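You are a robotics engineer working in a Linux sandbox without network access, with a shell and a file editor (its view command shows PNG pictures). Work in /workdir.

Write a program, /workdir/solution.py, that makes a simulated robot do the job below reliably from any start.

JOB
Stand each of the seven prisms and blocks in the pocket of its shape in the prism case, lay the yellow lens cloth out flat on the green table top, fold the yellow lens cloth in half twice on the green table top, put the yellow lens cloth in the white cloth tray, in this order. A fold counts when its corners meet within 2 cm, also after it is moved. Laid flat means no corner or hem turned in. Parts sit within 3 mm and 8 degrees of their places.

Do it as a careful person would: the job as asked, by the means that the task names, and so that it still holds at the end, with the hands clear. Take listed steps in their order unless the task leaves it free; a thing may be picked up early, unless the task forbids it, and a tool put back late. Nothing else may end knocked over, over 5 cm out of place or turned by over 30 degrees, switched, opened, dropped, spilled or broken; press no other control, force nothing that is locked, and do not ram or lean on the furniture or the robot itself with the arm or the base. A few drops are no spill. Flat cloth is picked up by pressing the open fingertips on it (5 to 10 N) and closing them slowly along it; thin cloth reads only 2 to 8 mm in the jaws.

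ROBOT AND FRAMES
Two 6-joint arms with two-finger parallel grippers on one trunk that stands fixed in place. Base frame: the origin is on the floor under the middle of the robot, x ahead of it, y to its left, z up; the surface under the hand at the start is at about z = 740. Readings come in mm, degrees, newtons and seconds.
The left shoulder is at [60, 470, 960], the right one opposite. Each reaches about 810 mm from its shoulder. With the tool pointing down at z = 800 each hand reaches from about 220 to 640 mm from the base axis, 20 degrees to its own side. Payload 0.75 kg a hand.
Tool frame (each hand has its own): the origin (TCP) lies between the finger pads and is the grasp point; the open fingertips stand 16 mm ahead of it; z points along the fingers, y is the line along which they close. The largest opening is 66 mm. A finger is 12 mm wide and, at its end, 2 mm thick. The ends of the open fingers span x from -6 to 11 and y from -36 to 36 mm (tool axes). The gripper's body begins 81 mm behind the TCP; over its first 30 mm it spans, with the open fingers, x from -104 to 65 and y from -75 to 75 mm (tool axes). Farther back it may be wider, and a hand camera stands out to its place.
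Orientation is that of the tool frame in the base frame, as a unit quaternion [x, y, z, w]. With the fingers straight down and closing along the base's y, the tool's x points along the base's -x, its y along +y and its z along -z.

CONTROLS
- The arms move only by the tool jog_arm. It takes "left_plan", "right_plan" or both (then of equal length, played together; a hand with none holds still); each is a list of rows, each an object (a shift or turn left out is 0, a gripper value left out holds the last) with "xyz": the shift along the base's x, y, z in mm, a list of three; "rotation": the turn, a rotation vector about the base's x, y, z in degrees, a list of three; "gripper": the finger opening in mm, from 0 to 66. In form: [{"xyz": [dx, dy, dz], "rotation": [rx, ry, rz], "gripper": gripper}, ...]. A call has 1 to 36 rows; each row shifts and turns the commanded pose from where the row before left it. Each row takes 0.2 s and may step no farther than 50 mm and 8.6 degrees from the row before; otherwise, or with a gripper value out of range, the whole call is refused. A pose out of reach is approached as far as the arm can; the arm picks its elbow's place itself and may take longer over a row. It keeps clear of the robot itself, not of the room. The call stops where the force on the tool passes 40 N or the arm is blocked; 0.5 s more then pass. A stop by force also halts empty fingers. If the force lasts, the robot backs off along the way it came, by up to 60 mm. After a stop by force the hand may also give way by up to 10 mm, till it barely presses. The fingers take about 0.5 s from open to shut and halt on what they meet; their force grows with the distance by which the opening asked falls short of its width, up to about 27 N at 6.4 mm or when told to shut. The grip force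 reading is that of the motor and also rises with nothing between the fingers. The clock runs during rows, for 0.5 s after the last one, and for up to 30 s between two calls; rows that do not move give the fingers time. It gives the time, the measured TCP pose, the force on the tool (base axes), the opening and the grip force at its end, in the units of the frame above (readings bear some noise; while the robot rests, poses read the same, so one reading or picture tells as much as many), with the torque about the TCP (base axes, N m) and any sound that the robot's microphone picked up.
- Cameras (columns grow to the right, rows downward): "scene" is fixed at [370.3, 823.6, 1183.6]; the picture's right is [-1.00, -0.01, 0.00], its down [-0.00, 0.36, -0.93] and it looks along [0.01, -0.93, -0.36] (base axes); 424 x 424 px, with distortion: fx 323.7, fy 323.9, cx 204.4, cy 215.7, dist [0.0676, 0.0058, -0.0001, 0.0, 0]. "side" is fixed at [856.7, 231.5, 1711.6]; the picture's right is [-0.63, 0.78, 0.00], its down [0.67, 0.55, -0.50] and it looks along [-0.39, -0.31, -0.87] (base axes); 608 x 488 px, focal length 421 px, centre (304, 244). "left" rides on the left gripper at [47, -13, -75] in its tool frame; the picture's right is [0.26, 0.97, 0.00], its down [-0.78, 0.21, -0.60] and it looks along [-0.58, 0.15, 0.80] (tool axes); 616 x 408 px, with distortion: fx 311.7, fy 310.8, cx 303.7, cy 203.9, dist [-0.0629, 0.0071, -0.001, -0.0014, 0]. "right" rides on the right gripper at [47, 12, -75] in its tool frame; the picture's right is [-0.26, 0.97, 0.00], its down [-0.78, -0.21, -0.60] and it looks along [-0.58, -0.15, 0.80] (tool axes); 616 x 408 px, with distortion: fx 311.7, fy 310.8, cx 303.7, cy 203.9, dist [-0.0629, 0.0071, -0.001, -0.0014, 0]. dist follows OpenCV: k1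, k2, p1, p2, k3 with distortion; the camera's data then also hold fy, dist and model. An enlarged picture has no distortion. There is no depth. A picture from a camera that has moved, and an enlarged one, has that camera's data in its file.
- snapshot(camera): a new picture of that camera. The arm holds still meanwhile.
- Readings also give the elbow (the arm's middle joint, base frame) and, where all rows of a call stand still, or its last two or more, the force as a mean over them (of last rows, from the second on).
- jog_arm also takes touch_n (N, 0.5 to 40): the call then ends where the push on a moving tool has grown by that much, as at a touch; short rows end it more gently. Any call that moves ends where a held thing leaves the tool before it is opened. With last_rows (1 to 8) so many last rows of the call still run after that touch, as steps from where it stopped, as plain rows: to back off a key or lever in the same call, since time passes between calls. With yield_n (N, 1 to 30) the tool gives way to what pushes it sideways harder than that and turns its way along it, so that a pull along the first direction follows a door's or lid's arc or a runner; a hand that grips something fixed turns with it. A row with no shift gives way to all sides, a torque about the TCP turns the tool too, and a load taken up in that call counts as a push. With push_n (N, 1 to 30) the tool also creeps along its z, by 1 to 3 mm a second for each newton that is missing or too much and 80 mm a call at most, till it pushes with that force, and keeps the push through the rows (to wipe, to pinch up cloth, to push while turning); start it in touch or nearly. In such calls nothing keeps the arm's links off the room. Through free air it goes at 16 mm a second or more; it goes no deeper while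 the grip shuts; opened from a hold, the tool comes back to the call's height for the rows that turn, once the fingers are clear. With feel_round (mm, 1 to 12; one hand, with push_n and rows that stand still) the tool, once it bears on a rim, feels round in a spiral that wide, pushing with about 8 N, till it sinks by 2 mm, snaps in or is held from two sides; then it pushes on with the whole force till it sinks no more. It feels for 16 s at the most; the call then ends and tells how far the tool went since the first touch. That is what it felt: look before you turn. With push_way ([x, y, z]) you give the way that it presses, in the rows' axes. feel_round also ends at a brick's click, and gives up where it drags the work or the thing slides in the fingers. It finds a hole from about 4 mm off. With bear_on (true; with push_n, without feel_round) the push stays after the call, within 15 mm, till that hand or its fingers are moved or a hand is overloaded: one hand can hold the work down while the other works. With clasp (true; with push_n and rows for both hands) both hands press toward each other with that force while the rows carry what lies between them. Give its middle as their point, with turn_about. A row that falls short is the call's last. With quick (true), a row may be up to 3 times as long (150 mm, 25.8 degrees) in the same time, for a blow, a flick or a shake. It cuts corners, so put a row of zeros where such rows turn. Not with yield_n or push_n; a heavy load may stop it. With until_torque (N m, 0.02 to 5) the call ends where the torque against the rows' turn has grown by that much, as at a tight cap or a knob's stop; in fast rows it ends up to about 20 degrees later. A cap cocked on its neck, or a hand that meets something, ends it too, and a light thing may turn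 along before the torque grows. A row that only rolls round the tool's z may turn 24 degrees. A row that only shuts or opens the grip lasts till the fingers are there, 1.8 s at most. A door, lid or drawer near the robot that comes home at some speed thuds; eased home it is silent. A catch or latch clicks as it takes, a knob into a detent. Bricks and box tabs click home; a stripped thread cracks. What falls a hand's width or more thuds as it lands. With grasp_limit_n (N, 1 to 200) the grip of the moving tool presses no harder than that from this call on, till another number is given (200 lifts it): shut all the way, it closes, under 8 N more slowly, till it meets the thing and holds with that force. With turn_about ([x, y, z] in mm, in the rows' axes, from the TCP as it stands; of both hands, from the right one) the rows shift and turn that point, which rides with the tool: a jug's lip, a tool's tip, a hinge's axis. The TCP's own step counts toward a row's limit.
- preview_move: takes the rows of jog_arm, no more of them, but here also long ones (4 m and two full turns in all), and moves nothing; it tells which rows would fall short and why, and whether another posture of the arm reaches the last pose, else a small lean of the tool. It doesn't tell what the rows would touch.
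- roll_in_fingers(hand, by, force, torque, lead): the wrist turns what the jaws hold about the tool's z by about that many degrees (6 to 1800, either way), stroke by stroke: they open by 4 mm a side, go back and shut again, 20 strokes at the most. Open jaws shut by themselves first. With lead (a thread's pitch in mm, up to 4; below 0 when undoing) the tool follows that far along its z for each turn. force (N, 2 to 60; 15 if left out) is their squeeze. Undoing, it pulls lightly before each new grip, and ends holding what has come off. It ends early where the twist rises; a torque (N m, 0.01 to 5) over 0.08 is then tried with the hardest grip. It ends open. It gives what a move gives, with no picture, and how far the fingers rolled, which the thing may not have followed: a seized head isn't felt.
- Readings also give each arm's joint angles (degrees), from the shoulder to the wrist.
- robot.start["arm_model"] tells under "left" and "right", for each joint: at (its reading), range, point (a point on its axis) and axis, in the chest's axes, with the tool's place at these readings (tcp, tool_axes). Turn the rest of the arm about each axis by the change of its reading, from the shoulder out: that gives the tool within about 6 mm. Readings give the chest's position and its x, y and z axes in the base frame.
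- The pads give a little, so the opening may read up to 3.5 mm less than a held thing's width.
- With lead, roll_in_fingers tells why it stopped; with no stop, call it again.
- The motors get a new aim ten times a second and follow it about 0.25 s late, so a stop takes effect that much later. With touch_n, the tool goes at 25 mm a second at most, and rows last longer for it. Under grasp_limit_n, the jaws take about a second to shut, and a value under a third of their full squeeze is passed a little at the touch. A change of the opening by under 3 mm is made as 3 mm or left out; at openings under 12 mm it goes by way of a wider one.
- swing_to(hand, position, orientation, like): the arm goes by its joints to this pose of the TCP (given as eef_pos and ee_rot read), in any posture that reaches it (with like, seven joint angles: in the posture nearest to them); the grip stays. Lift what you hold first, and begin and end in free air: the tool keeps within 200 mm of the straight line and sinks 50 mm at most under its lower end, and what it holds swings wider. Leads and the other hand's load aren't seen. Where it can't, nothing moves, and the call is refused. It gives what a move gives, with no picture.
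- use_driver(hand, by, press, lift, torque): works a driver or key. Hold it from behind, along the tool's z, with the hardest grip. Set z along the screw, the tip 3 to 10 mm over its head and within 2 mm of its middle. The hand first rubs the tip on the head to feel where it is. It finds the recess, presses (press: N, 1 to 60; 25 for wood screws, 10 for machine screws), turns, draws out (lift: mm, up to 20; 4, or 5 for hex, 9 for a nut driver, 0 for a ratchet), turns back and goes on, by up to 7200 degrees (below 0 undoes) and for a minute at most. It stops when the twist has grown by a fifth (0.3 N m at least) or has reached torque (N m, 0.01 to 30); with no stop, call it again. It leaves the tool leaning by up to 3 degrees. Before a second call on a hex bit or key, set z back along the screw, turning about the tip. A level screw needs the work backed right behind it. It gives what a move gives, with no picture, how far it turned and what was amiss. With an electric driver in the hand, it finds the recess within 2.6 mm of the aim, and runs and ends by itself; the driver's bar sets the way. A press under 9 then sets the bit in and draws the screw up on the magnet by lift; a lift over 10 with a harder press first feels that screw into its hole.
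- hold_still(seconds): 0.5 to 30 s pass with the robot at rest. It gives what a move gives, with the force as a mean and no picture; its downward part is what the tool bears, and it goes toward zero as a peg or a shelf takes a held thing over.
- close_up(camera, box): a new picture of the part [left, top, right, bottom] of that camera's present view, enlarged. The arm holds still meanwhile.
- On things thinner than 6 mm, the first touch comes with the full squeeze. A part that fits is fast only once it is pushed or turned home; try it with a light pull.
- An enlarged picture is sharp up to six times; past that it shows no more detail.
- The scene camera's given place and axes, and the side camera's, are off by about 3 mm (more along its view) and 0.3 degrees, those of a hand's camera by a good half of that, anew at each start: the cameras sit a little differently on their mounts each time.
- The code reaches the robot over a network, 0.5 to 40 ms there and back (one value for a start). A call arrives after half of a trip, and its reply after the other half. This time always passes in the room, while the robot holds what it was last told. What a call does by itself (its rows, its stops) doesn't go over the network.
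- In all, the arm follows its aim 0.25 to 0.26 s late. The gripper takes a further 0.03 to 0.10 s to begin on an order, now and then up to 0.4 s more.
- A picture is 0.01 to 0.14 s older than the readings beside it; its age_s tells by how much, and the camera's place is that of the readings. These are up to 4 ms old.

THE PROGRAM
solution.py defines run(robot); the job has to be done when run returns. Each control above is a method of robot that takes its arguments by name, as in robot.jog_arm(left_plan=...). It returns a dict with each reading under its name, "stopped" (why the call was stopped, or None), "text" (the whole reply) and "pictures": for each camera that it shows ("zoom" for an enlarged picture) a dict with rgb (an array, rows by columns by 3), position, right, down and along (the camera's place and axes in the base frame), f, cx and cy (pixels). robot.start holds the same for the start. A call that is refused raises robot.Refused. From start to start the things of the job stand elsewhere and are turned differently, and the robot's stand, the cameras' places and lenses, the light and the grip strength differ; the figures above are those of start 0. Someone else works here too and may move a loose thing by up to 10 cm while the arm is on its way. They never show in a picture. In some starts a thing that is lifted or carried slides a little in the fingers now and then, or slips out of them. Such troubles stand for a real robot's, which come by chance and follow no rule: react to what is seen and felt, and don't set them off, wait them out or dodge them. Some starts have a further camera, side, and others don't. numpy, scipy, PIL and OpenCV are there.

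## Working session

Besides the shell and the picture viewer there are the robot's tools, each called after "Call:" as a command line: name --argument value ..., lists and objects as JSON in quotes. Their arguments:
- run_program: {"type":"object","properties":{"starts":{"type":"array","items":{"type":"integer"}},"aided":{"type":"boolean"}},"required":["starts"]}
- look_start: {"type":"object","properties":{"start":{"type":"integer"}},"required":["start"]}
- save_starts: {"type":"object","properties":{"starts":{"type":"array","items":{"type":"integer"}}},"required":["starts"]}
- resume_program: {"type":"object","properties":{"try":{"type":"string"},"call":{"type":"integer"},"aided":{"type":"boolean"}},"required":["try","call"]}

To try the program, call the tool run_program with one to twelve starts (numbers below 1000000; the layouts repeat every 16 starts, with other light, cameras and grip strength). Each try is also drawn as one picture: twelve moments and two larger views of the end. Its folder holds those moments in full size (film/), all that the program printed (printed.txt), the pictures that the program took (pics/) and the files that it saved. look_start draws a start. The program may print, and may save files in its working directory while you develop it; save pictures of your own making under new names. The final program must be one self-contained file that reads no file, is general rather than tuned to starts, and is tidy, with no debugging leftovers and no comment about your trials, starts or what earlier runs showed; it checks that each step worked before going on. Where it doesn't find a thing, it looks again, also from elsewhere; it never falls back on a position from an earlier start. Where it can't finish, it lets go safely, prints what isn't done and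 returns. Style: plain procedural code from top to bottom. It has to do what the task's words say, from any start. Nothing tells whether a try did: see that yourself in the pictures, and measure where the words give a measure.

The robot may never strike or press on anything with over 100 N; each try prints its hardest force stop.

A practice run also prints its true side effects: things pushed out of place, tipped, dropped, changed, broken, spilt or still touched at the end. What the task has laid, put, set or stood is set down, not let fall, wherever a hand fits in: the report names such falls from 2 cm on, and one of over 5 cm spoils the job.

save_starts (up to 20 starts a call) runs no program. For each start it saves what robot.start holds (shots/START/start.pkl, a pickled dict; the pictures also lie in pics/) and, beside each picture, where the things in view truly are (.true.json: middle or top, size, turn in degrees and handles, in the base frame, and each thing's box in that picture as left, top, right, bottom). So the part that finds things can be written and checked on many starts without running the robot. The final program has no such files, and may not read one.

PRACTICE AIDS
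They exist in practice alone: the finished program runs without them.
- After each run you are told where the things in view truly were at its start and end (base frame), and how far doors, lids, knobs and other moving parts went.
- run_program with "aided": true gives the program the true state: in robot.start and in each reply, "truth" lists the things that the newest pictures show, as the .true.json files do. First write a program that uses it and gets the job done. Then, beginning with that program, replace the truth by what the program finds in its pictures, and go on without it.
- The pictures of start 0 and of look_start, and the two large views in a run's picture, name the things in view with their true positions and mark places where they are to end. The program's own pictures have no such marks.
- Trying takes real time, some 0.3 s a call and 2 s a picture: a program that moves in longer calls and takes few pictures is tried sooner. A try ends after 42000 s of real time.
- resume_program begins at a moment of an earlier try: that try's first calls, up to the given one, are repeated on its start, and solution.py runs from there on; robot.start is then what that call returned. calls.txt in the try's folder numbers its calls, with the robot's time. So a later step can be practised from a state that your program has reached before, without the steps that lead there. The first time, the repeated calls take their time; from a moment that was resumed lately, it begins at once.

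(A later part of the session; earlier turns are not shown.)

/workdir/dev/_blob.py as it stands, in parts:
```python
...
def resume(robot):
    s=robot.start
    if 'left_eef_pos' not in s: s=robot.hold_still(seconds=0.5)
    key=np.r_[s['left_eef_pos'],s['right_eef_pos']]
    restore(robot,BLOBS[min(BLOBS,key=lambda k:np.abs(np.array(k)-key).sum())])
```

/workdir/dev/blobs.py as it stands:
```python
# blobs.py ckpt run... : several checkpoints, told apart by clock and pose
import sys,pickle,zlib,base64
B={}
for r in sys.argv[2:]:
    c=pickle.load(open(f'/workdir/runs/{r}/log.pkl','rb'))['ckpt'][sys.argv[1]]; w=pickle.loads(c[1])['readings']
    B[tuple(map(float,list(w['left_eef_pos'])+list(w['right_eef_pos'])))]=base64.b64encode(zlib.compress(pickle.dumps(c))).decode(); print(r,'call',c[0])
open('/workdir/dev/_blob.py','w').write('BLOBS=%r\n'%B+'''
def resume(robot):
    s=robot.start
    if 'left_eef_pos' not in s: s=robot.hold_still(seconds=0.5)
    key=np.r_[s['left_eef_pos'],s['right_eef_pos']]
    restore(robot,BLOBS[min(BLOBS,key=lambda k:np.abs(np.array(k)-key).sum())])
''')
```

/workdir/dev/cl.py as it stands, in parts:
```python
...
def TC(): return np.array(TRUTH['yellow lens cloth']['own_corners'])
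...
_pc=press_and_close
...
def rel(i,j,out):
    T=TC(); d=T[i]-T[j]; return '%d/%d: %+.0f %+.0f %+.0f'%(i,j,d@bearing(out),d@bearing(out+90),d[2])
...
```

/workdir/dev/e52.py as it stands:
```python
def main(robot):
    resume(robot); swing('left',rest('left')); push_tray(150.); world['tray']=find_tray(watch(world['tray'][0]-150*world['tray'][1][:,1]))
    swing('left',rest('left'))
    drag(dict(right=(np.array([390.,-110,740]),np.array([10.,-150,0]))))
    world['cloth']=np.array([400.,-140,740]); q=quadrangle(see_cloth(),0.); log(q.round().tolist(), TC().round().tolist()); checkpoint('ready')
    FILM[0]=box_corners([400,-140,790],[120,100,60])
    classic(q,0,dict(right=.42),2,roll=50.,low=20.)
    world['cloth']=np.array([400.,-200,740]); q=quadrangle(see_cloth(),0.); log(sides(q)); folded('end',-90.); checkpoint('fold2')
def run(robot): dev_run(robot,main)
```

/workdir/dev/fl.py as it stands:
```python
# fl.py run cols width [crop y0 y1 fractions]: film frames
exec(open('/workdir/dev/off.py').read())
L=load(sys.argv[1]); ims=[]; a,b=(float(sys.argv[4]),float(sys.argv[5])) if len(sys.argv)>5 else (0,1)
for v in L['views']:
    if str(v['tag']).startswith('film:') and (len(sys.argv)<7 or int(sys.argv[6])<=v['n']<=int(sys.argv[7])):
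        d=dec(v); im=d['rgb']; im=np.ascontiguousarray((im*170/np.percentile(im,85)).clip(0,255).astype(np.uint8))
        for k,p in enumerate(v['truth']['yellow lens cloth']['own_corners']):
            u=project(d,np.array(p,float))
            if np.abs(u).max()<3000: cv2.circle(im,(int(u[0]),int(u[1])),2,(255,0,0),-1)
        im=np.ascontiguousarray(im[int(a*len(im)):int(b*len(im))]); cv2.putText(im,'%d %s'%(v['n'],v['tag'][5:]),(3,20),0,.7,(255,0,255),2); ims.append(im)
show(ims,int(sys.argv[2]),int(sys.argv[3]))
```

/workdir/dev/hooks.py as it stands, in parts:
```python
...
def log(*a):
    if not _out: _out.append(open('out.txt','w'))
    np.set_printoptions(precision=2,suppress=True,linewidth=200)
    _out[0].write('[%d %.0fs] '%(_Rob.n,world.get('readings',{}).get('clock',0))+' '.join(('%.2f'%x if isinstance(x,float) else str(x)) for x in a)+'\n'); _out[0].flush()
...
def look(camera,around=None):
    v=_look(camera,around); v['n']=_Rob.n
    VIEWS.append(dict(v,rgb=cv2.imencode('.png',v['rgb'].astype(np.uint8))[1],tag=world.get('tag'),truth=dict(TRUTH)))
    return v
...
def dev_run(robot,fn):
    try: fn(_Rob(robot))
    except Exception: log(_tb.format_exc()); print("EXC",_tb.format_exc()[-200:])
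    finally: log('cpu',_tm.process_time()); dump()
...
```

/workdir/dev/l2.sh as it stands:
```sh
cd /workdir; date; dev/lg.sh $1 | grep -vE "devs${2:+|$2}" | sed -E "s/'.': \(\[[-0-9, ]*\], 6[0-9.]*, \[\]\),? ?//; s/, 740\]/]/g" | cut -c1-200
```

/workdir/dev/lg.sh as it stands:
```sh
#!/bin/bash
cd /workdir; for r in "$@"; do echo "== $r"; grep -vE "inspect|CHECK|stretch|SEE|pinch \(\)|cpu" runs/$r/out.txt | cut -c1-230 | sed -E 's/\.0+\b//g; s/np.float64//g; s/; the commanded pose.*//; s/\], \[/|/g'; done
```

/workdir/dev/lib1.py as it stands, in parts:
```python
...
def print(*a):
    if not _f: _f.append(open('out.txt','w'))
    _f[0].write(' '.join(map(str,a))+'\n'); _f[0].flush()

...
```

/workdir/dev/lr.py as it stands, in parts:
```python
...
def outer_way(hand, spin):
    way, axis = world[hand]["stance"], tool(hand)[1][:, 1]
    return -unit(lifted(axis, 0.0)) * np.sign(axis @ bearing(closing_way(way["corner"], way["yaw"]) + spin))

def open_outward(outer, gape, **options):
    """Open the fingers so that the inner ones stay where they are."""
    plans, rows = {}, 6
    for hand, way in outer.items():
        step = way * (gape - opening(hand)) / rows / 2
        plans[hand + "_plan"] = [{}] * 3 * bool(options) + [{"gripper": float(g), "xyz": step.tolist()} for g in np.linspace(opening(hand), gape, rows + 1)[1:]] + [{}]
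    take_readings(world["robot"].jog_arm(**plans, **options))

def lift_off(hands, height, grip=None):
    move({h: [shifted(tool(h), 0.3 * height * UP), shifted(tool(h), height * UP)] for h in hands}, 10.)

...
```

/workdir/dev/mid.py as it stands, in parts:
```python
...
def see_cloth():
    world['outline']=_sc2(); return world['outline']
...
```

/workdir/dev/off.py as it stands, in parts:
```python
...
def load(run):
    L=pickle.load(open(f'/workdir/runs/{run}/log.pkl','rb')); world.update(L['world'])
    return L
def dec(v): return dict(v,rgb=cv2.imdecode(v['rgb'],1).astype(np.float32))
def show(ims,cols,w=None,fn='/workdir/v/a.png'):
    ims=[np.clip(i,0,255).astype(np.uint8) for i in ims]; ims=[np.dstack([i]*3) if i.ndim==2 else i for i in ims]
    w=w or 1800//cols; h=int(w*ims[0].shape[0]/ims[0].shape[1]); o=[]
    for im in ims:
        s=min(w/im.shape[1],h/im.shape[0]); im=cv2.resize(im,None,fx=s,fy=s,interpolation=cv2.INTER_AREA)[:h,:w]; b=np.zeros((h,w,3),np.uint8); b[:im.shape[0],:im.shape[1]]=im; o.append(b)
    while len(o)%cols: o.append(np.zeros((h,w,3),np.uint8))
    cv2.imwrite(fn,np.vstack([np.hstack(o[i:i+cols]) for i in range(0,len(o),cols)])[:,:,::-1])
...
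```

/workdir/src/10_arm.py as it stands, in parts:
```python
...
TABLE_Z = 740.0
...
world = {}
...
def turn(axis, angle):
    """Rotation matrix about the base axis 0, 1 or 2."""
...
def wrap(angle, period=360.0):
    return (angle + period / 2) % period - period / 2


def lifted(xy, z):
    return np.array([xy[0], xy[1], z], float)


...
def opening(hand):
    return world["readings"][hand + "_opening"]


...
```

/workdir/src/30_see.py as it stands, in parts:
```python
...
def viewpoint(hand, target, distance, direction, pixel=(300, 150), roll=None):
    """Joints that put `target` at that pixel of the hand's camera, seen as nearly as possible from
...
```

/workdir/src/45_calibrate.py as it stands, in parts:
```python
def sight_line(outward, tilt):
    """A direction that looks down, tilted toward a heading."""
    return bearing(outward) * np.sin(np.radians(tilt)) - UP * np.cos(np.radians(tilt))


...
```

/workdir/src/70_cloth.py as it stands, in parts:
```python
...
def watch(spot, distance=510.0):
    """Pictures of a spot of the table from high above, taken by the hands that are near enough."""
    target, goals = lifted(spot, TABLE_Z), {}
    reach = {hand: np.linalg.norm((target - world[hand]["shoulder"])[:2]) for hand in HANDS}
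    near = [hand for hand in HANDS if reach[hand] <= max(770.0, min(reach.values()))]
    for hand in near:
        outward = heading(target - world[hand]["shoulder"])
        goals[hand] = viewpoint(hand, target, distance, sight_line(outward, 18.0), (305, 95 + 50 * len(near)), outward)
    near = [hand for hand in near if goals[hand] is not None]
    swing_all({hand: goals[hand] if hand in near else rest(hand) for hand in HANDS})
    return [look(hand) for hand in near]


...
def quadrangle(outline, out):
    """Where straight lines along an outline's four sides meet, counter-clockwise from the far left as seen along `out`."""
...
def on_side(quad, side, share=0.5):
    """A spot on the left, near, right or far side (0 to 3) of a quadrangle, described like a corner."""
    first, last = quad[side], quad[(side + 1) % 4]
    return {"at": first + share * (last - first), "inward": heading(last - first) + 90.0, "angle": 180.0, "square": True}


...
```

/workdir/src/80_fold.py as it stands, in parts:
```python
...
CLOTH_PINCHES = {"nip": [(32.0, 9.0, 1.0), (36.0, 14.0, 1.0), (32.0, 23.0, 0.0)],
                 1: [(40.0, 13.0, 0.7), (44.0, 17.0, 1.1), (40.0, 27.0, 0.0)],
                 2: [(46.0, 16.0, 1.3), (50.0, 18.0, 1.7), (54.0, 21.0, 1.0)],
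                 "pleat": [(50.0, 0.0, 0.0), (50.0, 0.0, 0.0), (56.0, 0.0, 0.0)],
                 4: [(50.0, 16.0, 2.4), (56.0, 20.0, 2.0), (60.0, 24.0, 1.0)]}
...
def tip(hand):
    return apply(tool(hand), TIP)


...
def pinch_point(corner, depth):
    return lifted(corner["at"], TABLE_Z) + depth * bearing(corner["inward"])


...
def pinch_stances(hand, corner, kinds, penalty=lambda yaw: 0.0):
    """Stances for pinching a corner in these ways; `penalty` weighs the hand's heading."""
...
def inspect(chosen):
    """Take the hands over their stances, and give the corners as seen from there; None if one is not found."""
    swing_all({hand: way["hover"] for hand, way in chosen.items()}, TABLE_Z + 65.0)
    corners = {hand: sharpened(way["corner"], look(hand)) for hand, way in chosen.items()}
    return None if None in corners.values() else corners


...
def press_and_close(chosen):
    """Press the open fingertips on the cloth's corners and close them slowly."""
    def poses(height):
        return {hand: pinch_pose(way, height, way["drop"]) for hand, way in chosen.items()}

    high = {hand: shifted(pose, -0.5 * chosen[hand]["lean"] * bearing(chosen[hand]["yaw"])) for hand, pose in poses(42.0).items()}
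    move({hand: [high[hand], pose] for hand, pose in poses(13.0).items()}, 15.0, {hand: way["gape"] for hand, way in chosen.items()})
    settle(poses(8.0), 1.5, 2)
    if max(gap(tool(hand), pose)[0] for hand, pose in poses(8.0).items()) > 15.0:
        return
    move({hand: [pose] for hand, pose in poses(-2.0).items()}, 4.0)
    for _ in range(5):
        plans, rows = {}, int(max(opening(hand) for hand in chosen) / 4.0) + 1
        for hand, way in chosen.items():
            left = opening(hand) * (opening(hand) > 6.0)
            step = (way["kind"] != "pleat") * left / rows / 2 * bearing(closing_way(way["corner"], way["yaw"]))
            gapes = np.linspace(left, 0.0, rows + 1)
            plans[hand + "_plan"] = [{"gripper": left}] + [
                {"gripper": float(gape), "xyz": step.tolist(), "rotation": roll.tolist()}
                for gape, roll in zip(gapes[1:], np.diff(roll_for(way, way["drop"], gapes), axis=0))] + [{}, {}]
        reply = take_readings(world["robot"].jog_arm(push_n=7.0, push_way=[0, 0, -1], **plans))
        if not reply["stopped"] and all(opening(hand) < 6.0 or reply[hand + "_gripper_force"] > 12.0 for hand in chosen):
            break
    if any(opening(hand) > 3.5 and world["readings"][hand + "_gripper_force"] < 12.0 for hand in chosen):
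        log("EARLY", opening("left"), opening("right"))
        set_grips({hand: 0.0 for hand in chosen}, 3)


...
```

View /workdir/v/a.png

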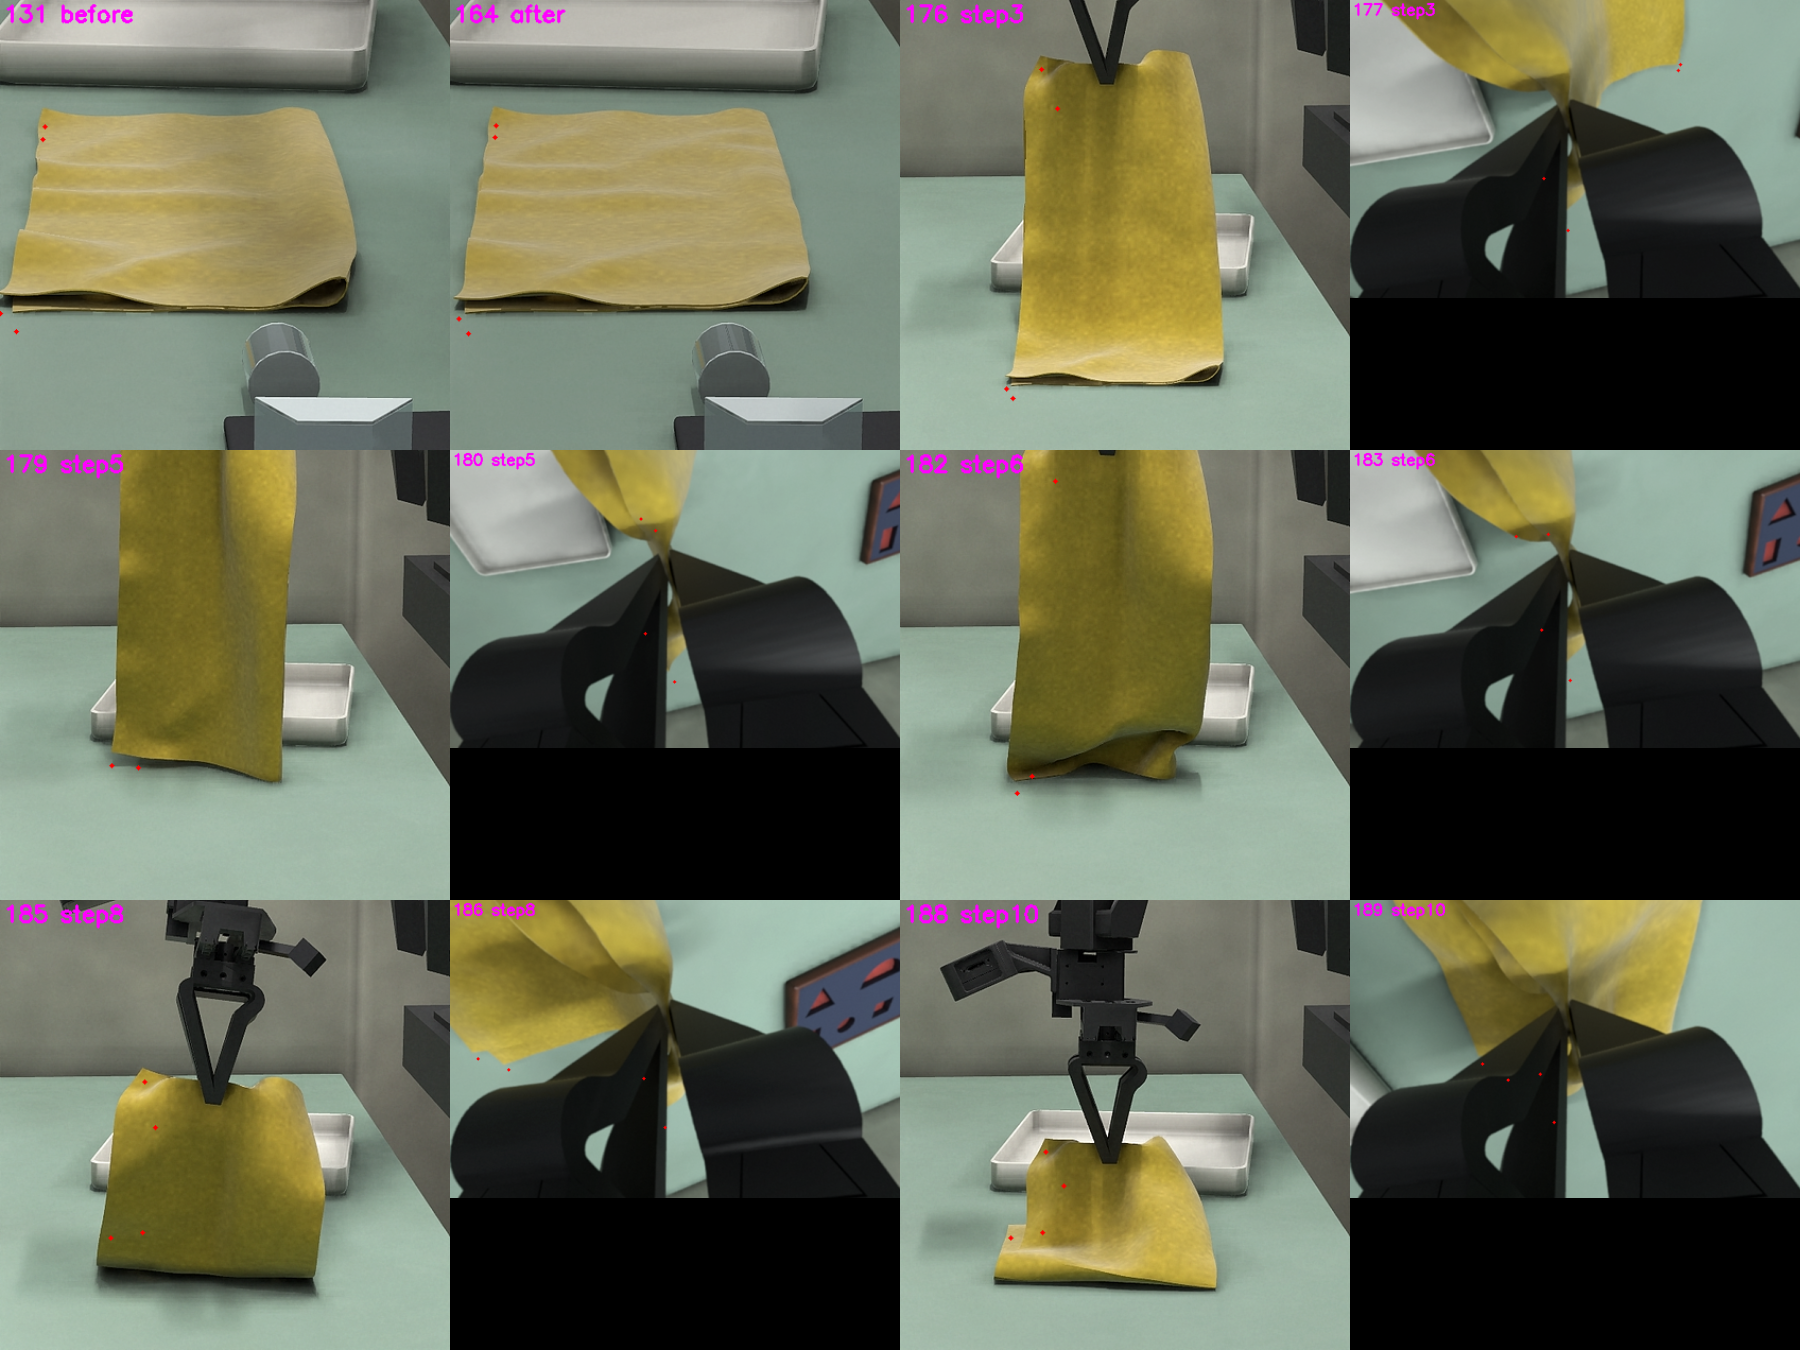

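```bash
cd /workdir; sed -i '2a import os; os.path.exists("/workdir/v/a.png") and os.remove("/workdir/v/a.png")' dev/fl.py; cat > dev/_t.py <<'E'
exec(open('/workdir/dev/off.py').read())
L=load('060_start37'); vs=[dec(v) for v in L['views']]; print(len(vs))
show([v['rgb'] for v in vs],2,616)
E
python3 dev/_t.py
```

```text
0Traceback (most recent call last):
  File "/workdir/dev/_t.py", line 3, in <module>
    show([v['rgb'] for v in vs],2,616)
    ~~~~^^^^^^^^^^^^^^^^^^^^^^^^^^^^^^
  File "<string>", line 13, in show
IndexError: list index out of range
```

View /workdir/v/a.png

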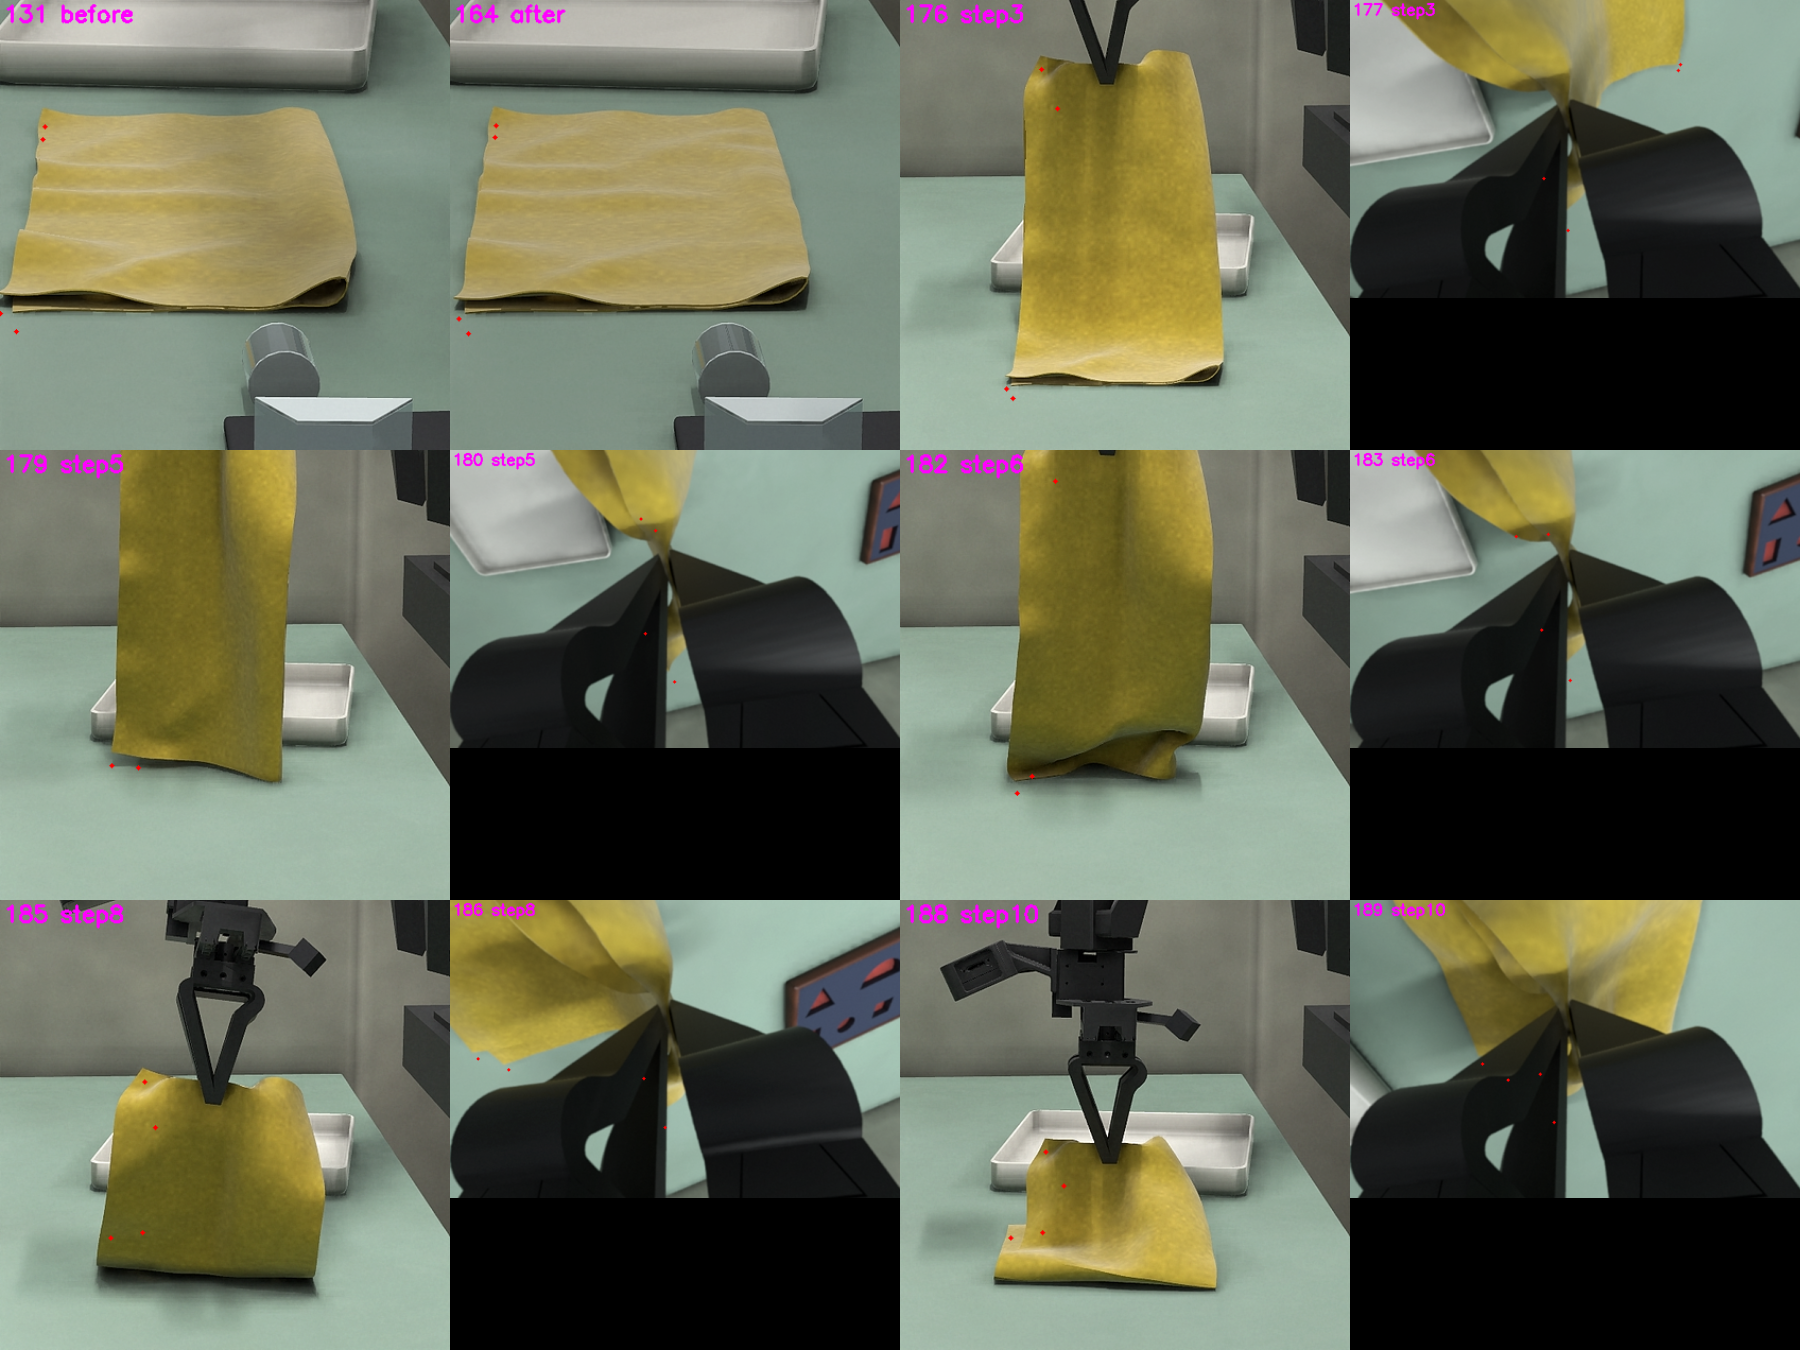

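```bash
cd /workdir; rm -f v/a.png; python3 - <<'E'
s=open('src/70_cloth.py').read()
old='''        goals[hand] = viewpoint(hand, target, distance, sight_line(outward, 18.0), (305, 95 + 50 * len(near)), outward)
'''
new='''        options = (viewpoint(hand, target, share * distance, sight_line(outward, tilt), (305, 95 + 50 * len(near)), outward)
                   for share, tilt in ((1.0, 18.0), (0.9, 5.0), (0.85, -8.0), (0.75, -15.0)))
        goals[hand] = next((q for q in options if q is not None), None)
'''
assert old in s; open('src/70_cloth.py','w').write(s.replace(old,new))
E
cat > dev/_t.py <<'E'
exec(open('/workdir/dev/off.py').read())
L=load('060_start37')
swing_all=lambda g,*a,**k: G.update(g); look=lambda h:h
for y in range(-700,701,100):
    r=[]
    for x in range(260,800,60):
        G={}; r.append(''.join(h[0] for h in watch(np.array([x,y,740.]))).ljust(2,'.'))
    print(y,*r)
E
python3 dev/_t.py; dev/mk.sh dev/_b59.py dev/cl.py dev/mid.py dev/lr.py dev/cf.py dev/e52.py
```

```text
-700 r. r. r. r. r. r. r. r. r.
-600 r. r. r. r. r. r. r. r. r.
-500 r. r. r. r. r. r. r. r. r.
-400 r. r. r. r. r. r. r. r. r.
-300 r. r. r. r. r. r. r. r. r.
-200 lr lr lr r. r. r. r. r. r.
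-100 lr lr lr lr lr lr r. r. r.
0 lr lr lr lr lr lr lr lr lr
100 lr lr lr lr lr lr l. l. l.
200 lr lr lr l. l. l. l. l. l.
300 l. l. l. l. l. l. l. l. l.
400 l. l. l. l. l. l. l. l. l.
500 l. l. l. l. l. l. l. l. l.
600 l. l. l. l. l. l. l. l. l.
700 l. l. l. l. l. l. l. l. l.
```

Call:
resume_program --try "059_start37" --call 167 --aided true

```text
start 37: the program ran to its end; ended at 340 s after 48 calls; force stops 0; side effects: optics tray was pushed out of place; picture: runs/061_start37/film.png
truly, at the start (base frame, mm): prism case middle [575.0, 342.0, 749.0], turned 96.0 degrees; triangular prism middle [302.0, 299.0, 761.0], turned -60.0 degrees; half round block middle [307.0, 475.0, 761.0], turned -98.0 degrees; right angle prism middle [348.0, 543.0, 758.0], turned 105.0 degrees; oblong block middle [300.0, 366.0, 761.0], turned -161.0 degrees; round rod lens middle [375.0, 251.0, 753.0], turned -180.0 degrees; splitter cube middle [413.0, 430.0, 758.0], turned -81.0 degrees; trapezoid prism middle [366.0, 344.0, 761.0], turned -5.0 degrees; yellow lens cloth middle [595.0, -212.0, 760.0], its own corners [[570.0, -127.0, 741.0], [598.0, -208.0, 740.0], [661.0, -331.0, 741.0], [571.0, -242.0, 765.0]], 19% lying open; green table top top [635.0, 350.0, 740.0], turned -90.0 degrees; white cloth tray inside top [394.0, -195.0, 743.0], turned -98.0 degrees; black pad middle [335.0, 400.0, 743.0], turned -90.0 degrees; white cloth tray middle [394.0, -195.0, 752.0], turned -98.0 degrees
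truly, at the end (base frame, mm): prism case middle [575.0, 342.0, 749.0], turned 96.0 degrees; triangular prism middle [302.0, 299.0, 761.0], turned -60.0 degrees; half round block middle [307.0, 475.0, 761.0], turned -98.0 degrees; right angle prism middle [348.0, 543.0, 758.0], turned 105.0 degrees; oblong block middle [300.0, 366.0, 761.0], turned -161.0 degrees; round rod lens middle [375.0, 251.0, 753.0], turned -180.0 degrees; splitter cube middle [413.0, 430.0, 758.0], turned -81.0 degrees; trapezoid prism middle [366.0, 344.0, 761.0], turned -5.0 degrees; yellow lens cloth middle [401.0, -218.0, 745.0], its own corners [[476.0, -276.0, 741.0], [423.0, -223.0, 759.0], [437.0, -313.0, 741.0], [474.0, -267.0, 749.0]], 27% lying open; green table top top [635.0, 350.0, 740.0], turned -90.0 degrees; white cloth tray inside top [356.0, -446.0, 743.0], turned -99.0 degrees; white cloth tray middle [356.0, -446.0, 752.0], turned -99.0 degrees
```

```bash
cd /workdir; R=$(ls runs | tail -1); dev/lg.sh $R | cut -c1-170; python3 dev/fl.py $R 4 400 0 1
```

```text
== 061_start37
[172 284s] push_tray () -> True open 65.7 59.6
[178 296s]   lack {'right': [10, -150, 0]} [(740.6)] [[-8.5, -9.2, 3.7]]
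[179 298s]   lack {'right': [-4.4, -11.5, 0]} [(738.8)] [[8.8, 7.7, 8.4]]
[180 300s]   lack {'right': [-1.5, -0.3, 0]} [(738.9)] [[9.4, 7.5, 8.5]]
[184 305s] [[459, 6|316, 1|325, -292|467, -287]] [[477, -288, 741|465, 8, 741|470, 3, 745|475, -280, 750]]
[192 321s] PINCH r 2 16 off 0 lean 15 ang 180 k1 d66 z0 new open 2.50
[192 321s] pins {'right': [32, 5, 0]}
[194 321s]   tips pinched {'l': ([344, 469, 1002], 65.7, []), 'r': ([405, -27, 742], 2.5, [(1, [30, 31, -1]), (2, [45, 11, 38])])}
[194 321s] [[476, -276, 741|435, 4, 741|450, -16, 780|474, -266, 750]]
[194 321s] devs [[(0,0,0)],[(0,0,0)]]
[197 323s]   tips step2 {'l': ([344, 469, 1002], 65.7, []), 'r': ([403, -89, 789], 2.5, [(1, [18, 30, -14]), (2, [48, -8, 36])])}
[197 323s] [[476, -276, 741|421, -59, 775|451, -97, 825|474, -266, 750]]
[197 323s] devs [[(0,-15,0)],[(0,-15,0)]]
[200 325s]   tips step4 {'l': ([344, 469, 1002], 65.7, []), 'r': ([404, -172, 828], 2.5, [(1, [17, 34, -7]), (2, [55, -17, 23])])}
[200 325s] [[476, -276, 741|421, -138, 821|459, -189, 851|474, -266, 750]]
[200 325s] devs [[(0,-30,-20)],[(0,-30,0)],[(0,-30,0)]]
[203 328s]   tips step7 {'l': ([344, 469, 1002], 65.7, []), 'r': ([403, -263, 757], 2.5, [(1, [13, 33, -2]), (2, [50, -34, 8])])}
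[203 328s] [[476, -276, 741|416, -230, 755|453, -297, 765|474, -268, 749]]
[208 332s]   tips opened {'l': ([344, 469, 1002], 65.7, []), 'r': ([410, -243, 769], 39.9, [(1, [22, 28, -15]), (2, [45, -32, 9])])}
[208 332s] RES opened max 76 plan 75 ['1/0: -63 -42 +13', '2/0: -2 -21 +37', '2/1: +61 +21 +24', '3/0: -9 -2 +8', '3/1: +54 +40 -5', '3/2: -7 +19 -29']
[211 334s]   tips away {'l': ([344, 469, 1002], 65.7, []), 'r': ([410, -292, 793], 39.9, [(2, [27, -21, -52])])}
[211 334s] RES away max 93 plan 91 ['1/0: -55 -51 +18', '2/0: +36 -40 +0', '3/0: -9 -2 +8', '3/1: +46 +49 -10', '3/2: -45 +39 +8']
[215 340s] [151. 146. 140. 144.]
[215 340s] RES end max 93 plan 91 ['1/0: -53 -53 +18', '2/0: +37 -39 +0', '3/0: -9 -2 +8', '3/1: +44 +51 -10', '3/2: -46 +37 +8']
```

View /workdir/v/a.png

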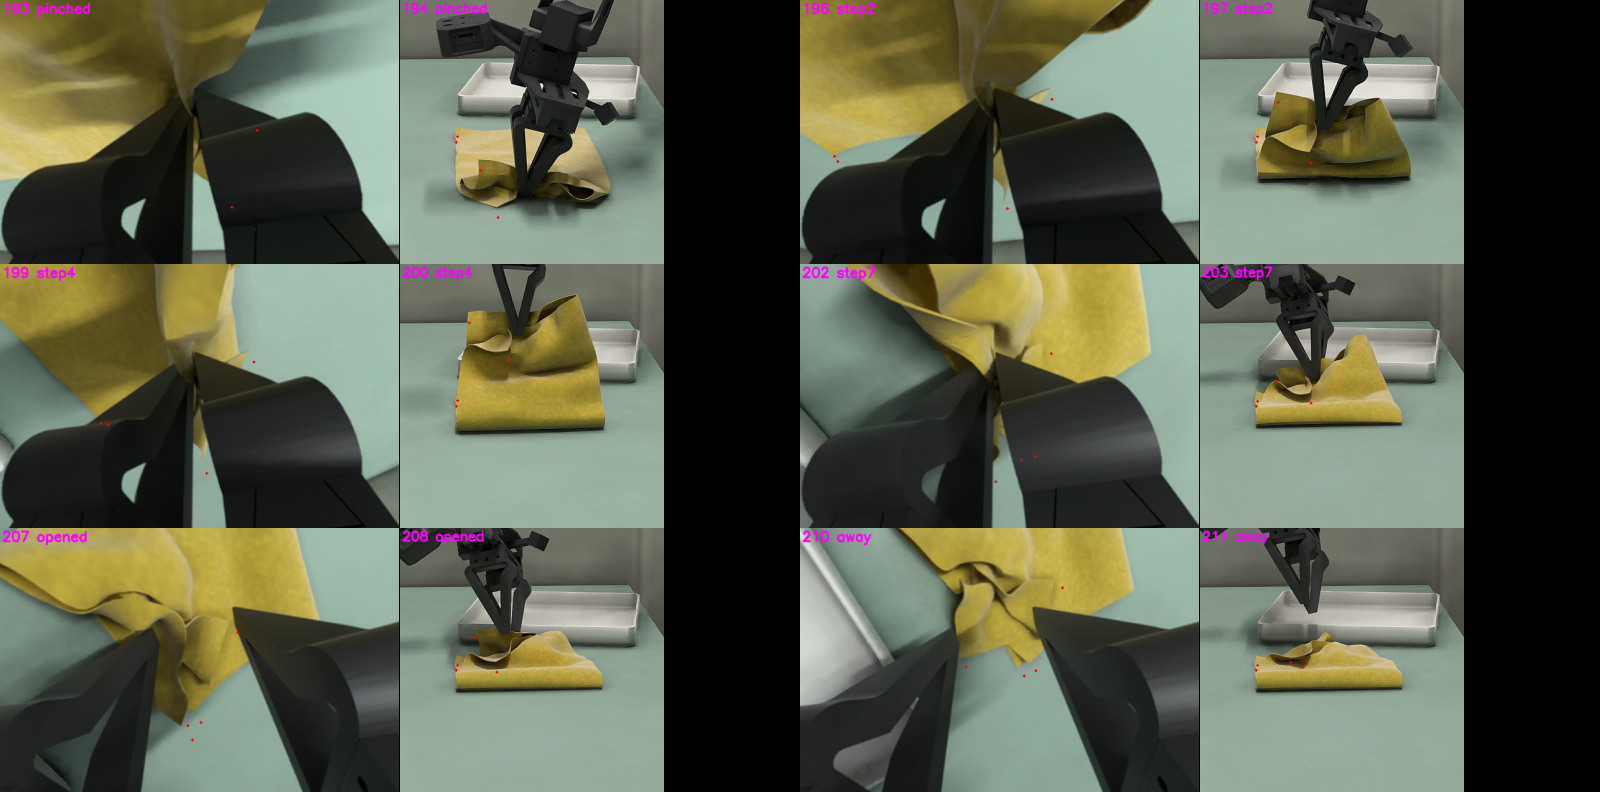

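```bash
cd /workdir; python3 dev/blobs.py ready 061_start37; cp dev/_blob.py dev/_b61.py
sed -i 's/jog_arm(push_n=7.0, push_way=\[0, 0, -1\], \*\*plans))/jog_arm(push_n=world.get("force", 7.0), push_way=[0, 0, -1], **plans))/' src/80_fold.py; grep -n '"force"' src/80_fold.py
cat > dev/e53.py <<'E'
def trial(q, side, share, drop, force, gape=50., depth=14.):
    CLOTH_PINCHES[2][0]=(gape,depth,drop); world['force']=force
    spot=on_side(q,side,share); ways=pinch_stances('right',spot,[2],lambda yaw:.5*abs(wrap(yaw+90-spot['inward'],180)))
    if not ways: log('no way'); return
    w=ways[0]; ch={'right':w}; c=inspect(ch)
    if c is None: return
    w.update(corner=c['right'],point=pinch_point(c['right'],depth),gape=gape,depth=depth,drop=drop); world['right']['stance']=w
    T=TC(); _pc(ch); o=opening('right'); pin=turn(2,-spot['inward'])@(tip('right')-lifted(w['corner']['at'],TABLE_Z))
    lift_off(['right'],22.); world['tag']='film:%.1f %dN %.1f'%(drop,force,o); look('right'); world['tag']=None; o2=opening('right'); T1=TC()
    lift_off(['right'],-15.); open_outward({'right':outer_way('right',0.)},44.); lift_off(['right'],35.); look('right'); T2=TC()
    log('TRIAL side %d %.2f lean %d drop %.1f F %d -> %.1f %.1f pin %s moved %s'%(side,share,w['lean'],drop,force,o,o2,pin.round(),(T2-T)[:,:2].mean(0).round()),rel(3,0,0),rel(2,1,0))
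def main(robot):
    resume(robot); V=[(1.3,7),(1.9,14),(1.9,7),(1.3,14),(2.5,14),(1.9,20)]; n=0
    sites=[(2,.35),(0,.35),(3,.5),(3,.2),(3,.8),(2,.65),(0,.65),(3,.35),(3,.65),(2,.35),(0,.35),(3,.5),(3,.2),(3,.8),(2,.6),(0,.6),(3,.35),(3,.65)]
    for side,share in sites:
        q=quadrangle(see_cloth(),0.) if n%3==0 else q
        trial(q,side,share,*V[(n+n//6)%6]); n+=1
def run(robot): dev_run(robot,main)
E
dev/mk.sh dev/_b61.py dev/cl.py dev/mid.py dev/lr.py dev/cf.py dev/e53.py
```

```text
061_start37 call 184
176:        reply = take_readings(world["robot"].jog_arm(push_n=world.get("force", 7.0), push_way=[0, 0, -1], **plans))
```

Call:
resume_program --try "061_start37" --call 184 --aided true

```text
start 37: the program ran to its end; ended at 661 s after 251 calls; force stops 5, the hardest at 52 N; side effects: optics tray was pushed out of place; picture: runs/062_start37/film.png
truly, at the start (base frame, mm): prism case middle [575.0, 342.0, 749.0], turned 96.0 degrees; triangular prism middle [302.0, 299.0, 761.0], turned -60.0 degrees; half round block middle [307.0, 475.0, 761.0], turned -98.0 degrees; right angle prism middle [348.0, 543.0, 758.0], turned 105.0 degrees; oblong block middle [300.0, 366.0, 761.0], turned -161.0 degrees; round rod lens middle [375.0, 251.0, 753.0], turned -180.0 degrees; splitter cube middle [413.0, 430.0, 758.0], turned -81.0 degrees; trapezoid prism middle [366.0, 344.0, 761.0], turned -5.0 degrees; yellow lens cloth middle [595.0, -212.0, 760.0], its own corners [[570.0, -127.0, 741.0], [598.0, -208.0, 740.0], [661.0, -331.0, 741.0], [571.0, -242.0, 765.0]], 19% lying open; green table top top [635.0, 350.0, 740.0], turned -90.0 degrees; white cloth tray inside top [394.0, -195.0, 743.0], turned -98.0 degrees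; black pad middle [335.0, 400.0, 743.0], turned -90.0 degrees; white cloth tray middle [394.0, -195.0, 752.0], turned -98.0 degrees
truly, at the end (base frame, mm): prism case middle [575.0, 342.0, 749.0], turned 96.0 degrees; triangular prism middle [302.0, 299.0, 761.0], turned -60.0 degrees; half round block middle [307.0, 475.0, 761.0], turned -98.0 degrees; right angle prism middle [348.0, 543.0, 758.0], turned 105.0 degrees; oblong block middle [300.0, 366.0, 761.0], turned -161.0 degrees; round rod lens middle [375.0, 251.0, 753.0], turned -180.0 degrees; splitter cube middle [413.0, 430.0, 758.0], turned -81.0 degrees; trapezoid prism middle [366.0, 344.0, 761.0], turned -5.0 degrees; yellow lens cloth middle [401.0, -111.0, 744.0], its own corners [[476.0, -245.0, 743.0], [469.0, 24.0, 741.0], [464.0, 27.0, 741.0], [474.0, -244.0, 751.0]], 44% lying open; green table top top [635.0, 350.0, 740.0], turned -90.0 degrees; white cloth tray inside top [356.0, -446.0, 743.0], turned -99.0 degrees; white cloth tray middle [356.0, -446.0, 752.0], turned -99.0 degrees
```

```bash
cd /workdir; R=$(ls runs | tail -1); dev/l2.sh $R | cut -c1-170; python3 dev/fl.py $R 6 300 0 .75
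```

```text
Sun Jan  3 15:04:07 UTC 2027
== 062_start37
[200 326s] TRIAL side 2 0.35 lean -15 drop 1.3 F 7 -> 3.4 2.9 pin [36.  3. -1.] moved [ -8. -13.] 3/0: +4 +11 +6 2/1: +5 -5 +4
[212 343s] TRIAL side 0 0.35 lean 15 drop 1.9 F 14 -> 2.3 2.3 pin [23. 11.  1.] moved [-3. 22.] 3/0: +0 +6 +8 2/1: +10 -45 +25
[225 363s] TRIAL side 3 0.50 lean 15 drop 1.9 F 7 -> 3.4 2.9 pin [30. -3.  0.] moved [28.  5.] 3/0: -6 +7 +8 2/1: -3 +1 +10
[235 378s] EARLY 65.70 3.60
[237 380s] STOPPED jog_arm stopped in row 4 (right hand): the held thing left the tool
[242 386s] TRIAL side 3 0.20 lean 15 drop 1.3 F 14 -> 2.7 2.9 pin [26. -7.  1.] moved [-2.  8.] 3/0: +0 +2 +2 2/1: -3 -0 +11
[253 400s] STOPPED jog_arm stopped in row 3 (right hand): the force on the tool passed its limit at 43 N (the readings are from after the stop)
[255 403s] TRIAL side 3 0.80 lean 15 drop 2.5 F 14 -> 7.6 6.9 pin [20. -4.  0.] moved [-2. -6.] 3/0: +1 +3 +4 2/1: -4 +10 +5
[268 423s] TRIAL side 2 0.65 lean 0 drop 1.9 F 20 -> 6.3 3.1 pin [34. -9. -2.] moved [-6.  6.] 3/0: +3 +5 +4 2/1: -5 +10 +4
[282 441s] STOPPED jog_arm stopped in row 6 (right hand): the force on the tool passed its limit at 40 N (the readings are from after the stop)
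[284 445s] TRIAL side 0 0.65 lean 15 drop 1.9 F 14 -> 2.5 2.3 pin [28.  7.  2.] moved [-10.  12.] 3/0: +2 +4 +4 2/1: -10 +9 +1
[297 464s] TRIAL side 3 0.35 lean 15 drop 1.9 F 7 -> 4.6 2.9 pin [27. -5.  0.] moved [ 6. -1.] 3/0: +0 +7 +3 2/1: -6 +3 +4
[310 482s] TRIAL side 3 0.65 lean 15 drop 1.3 F 14 -> 4.4 3.8 pin [ 20. -10.   1.] moved [ 2. -0.] 3/0: +0 +6 +3 2/1: -6 +3 +6
[326 504s] TRIAL side 2 0.35 lean 0 drop 2.5 F 14 -> 4.4 4 pin [41.  2. -2.] moved [-12.  -2.] 3/0: +2 +5 +4 2/1: -6 +2 +4
[336 518s] STOPPED jog_arm stopped in row 3 (right hand): the force on the tool passed its limit at 52 N (the readings are from after the stop)
[338 521s] TRIAL side 0 0.35 lean 15 drop 1.9 F 20 -> 4.4 2.1 pin [20. 15.  1.] moved [-2. -3.] 3/0: +2 +5 +3 2/1: -18 -2 +0
[350 540s] TRIAL side 3 0.50 lean 15 drop 1.3 F 7 -> 6.7 3.8 pin [32. -2.  1.] moved [22.  0.] 3/0: +1 +8 +3 2/1: -2 -2 +1
[366 563s] TRIAL side 3 0.20 lean 15 drop 1.9 F 7 -> 4.2 2.9 pin [35. -5.  0.] moved [-16.  -1.] 3/0: -4 +2 +6 2/1: -3 -1 +1
[378 580s] TRIAL side 3 0.80 lean 15 drop 1.3 F 14 -> 3.4 3.1 pin [ 21. -11.   1.] moved [-6. -4.] 3/0: -2 +4 +6 2/1: -5 +4 +0
[393 604s] TRIAL side 2 0.60 lean 0 drop 2.5 F 14 -> 5.9 2.9 pin [42. -1. -2.] moved [-2.  7.] 3/0: +10 +38 +24 2/1: -6 +1 +0
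[407 622s] STOPPED jog_arm stopped in row 3 (right hand): the force on the tool passed its limit at 42 N (the readings are from after the stop)
[409 625s] TRIAL side 0 0.60 lean 15 drop 1.9 F 20 -> 3.1 2.7 pin [21. 11.  1.] moved [-3.  3.] 3/0: +2 +2 +19 2/1: -2 +2 +0
[422 645s] TRIAL side 3 0.35 lean 15 drop 1.3 F 7 -> 3.1 3.1 pin [31. -3.  1.] moved [10. -6.] 3/0: -2 +2 +10 2/1: -2 -1 +1
[433 658s] STOPPED jog_arm stopped in row 4 (right hand): the force on the tool passed its limit at 52 N (the readings are from after the stop)
[435 661s] TRIAL side 3 0.65 lean 15 drop 1.9 F 14 -> 2.9 2.7 pin [28. -6.  1.] moved [-6. -2.] 3/0: -2 +1 +8 2/1: -5 +3 +0
```

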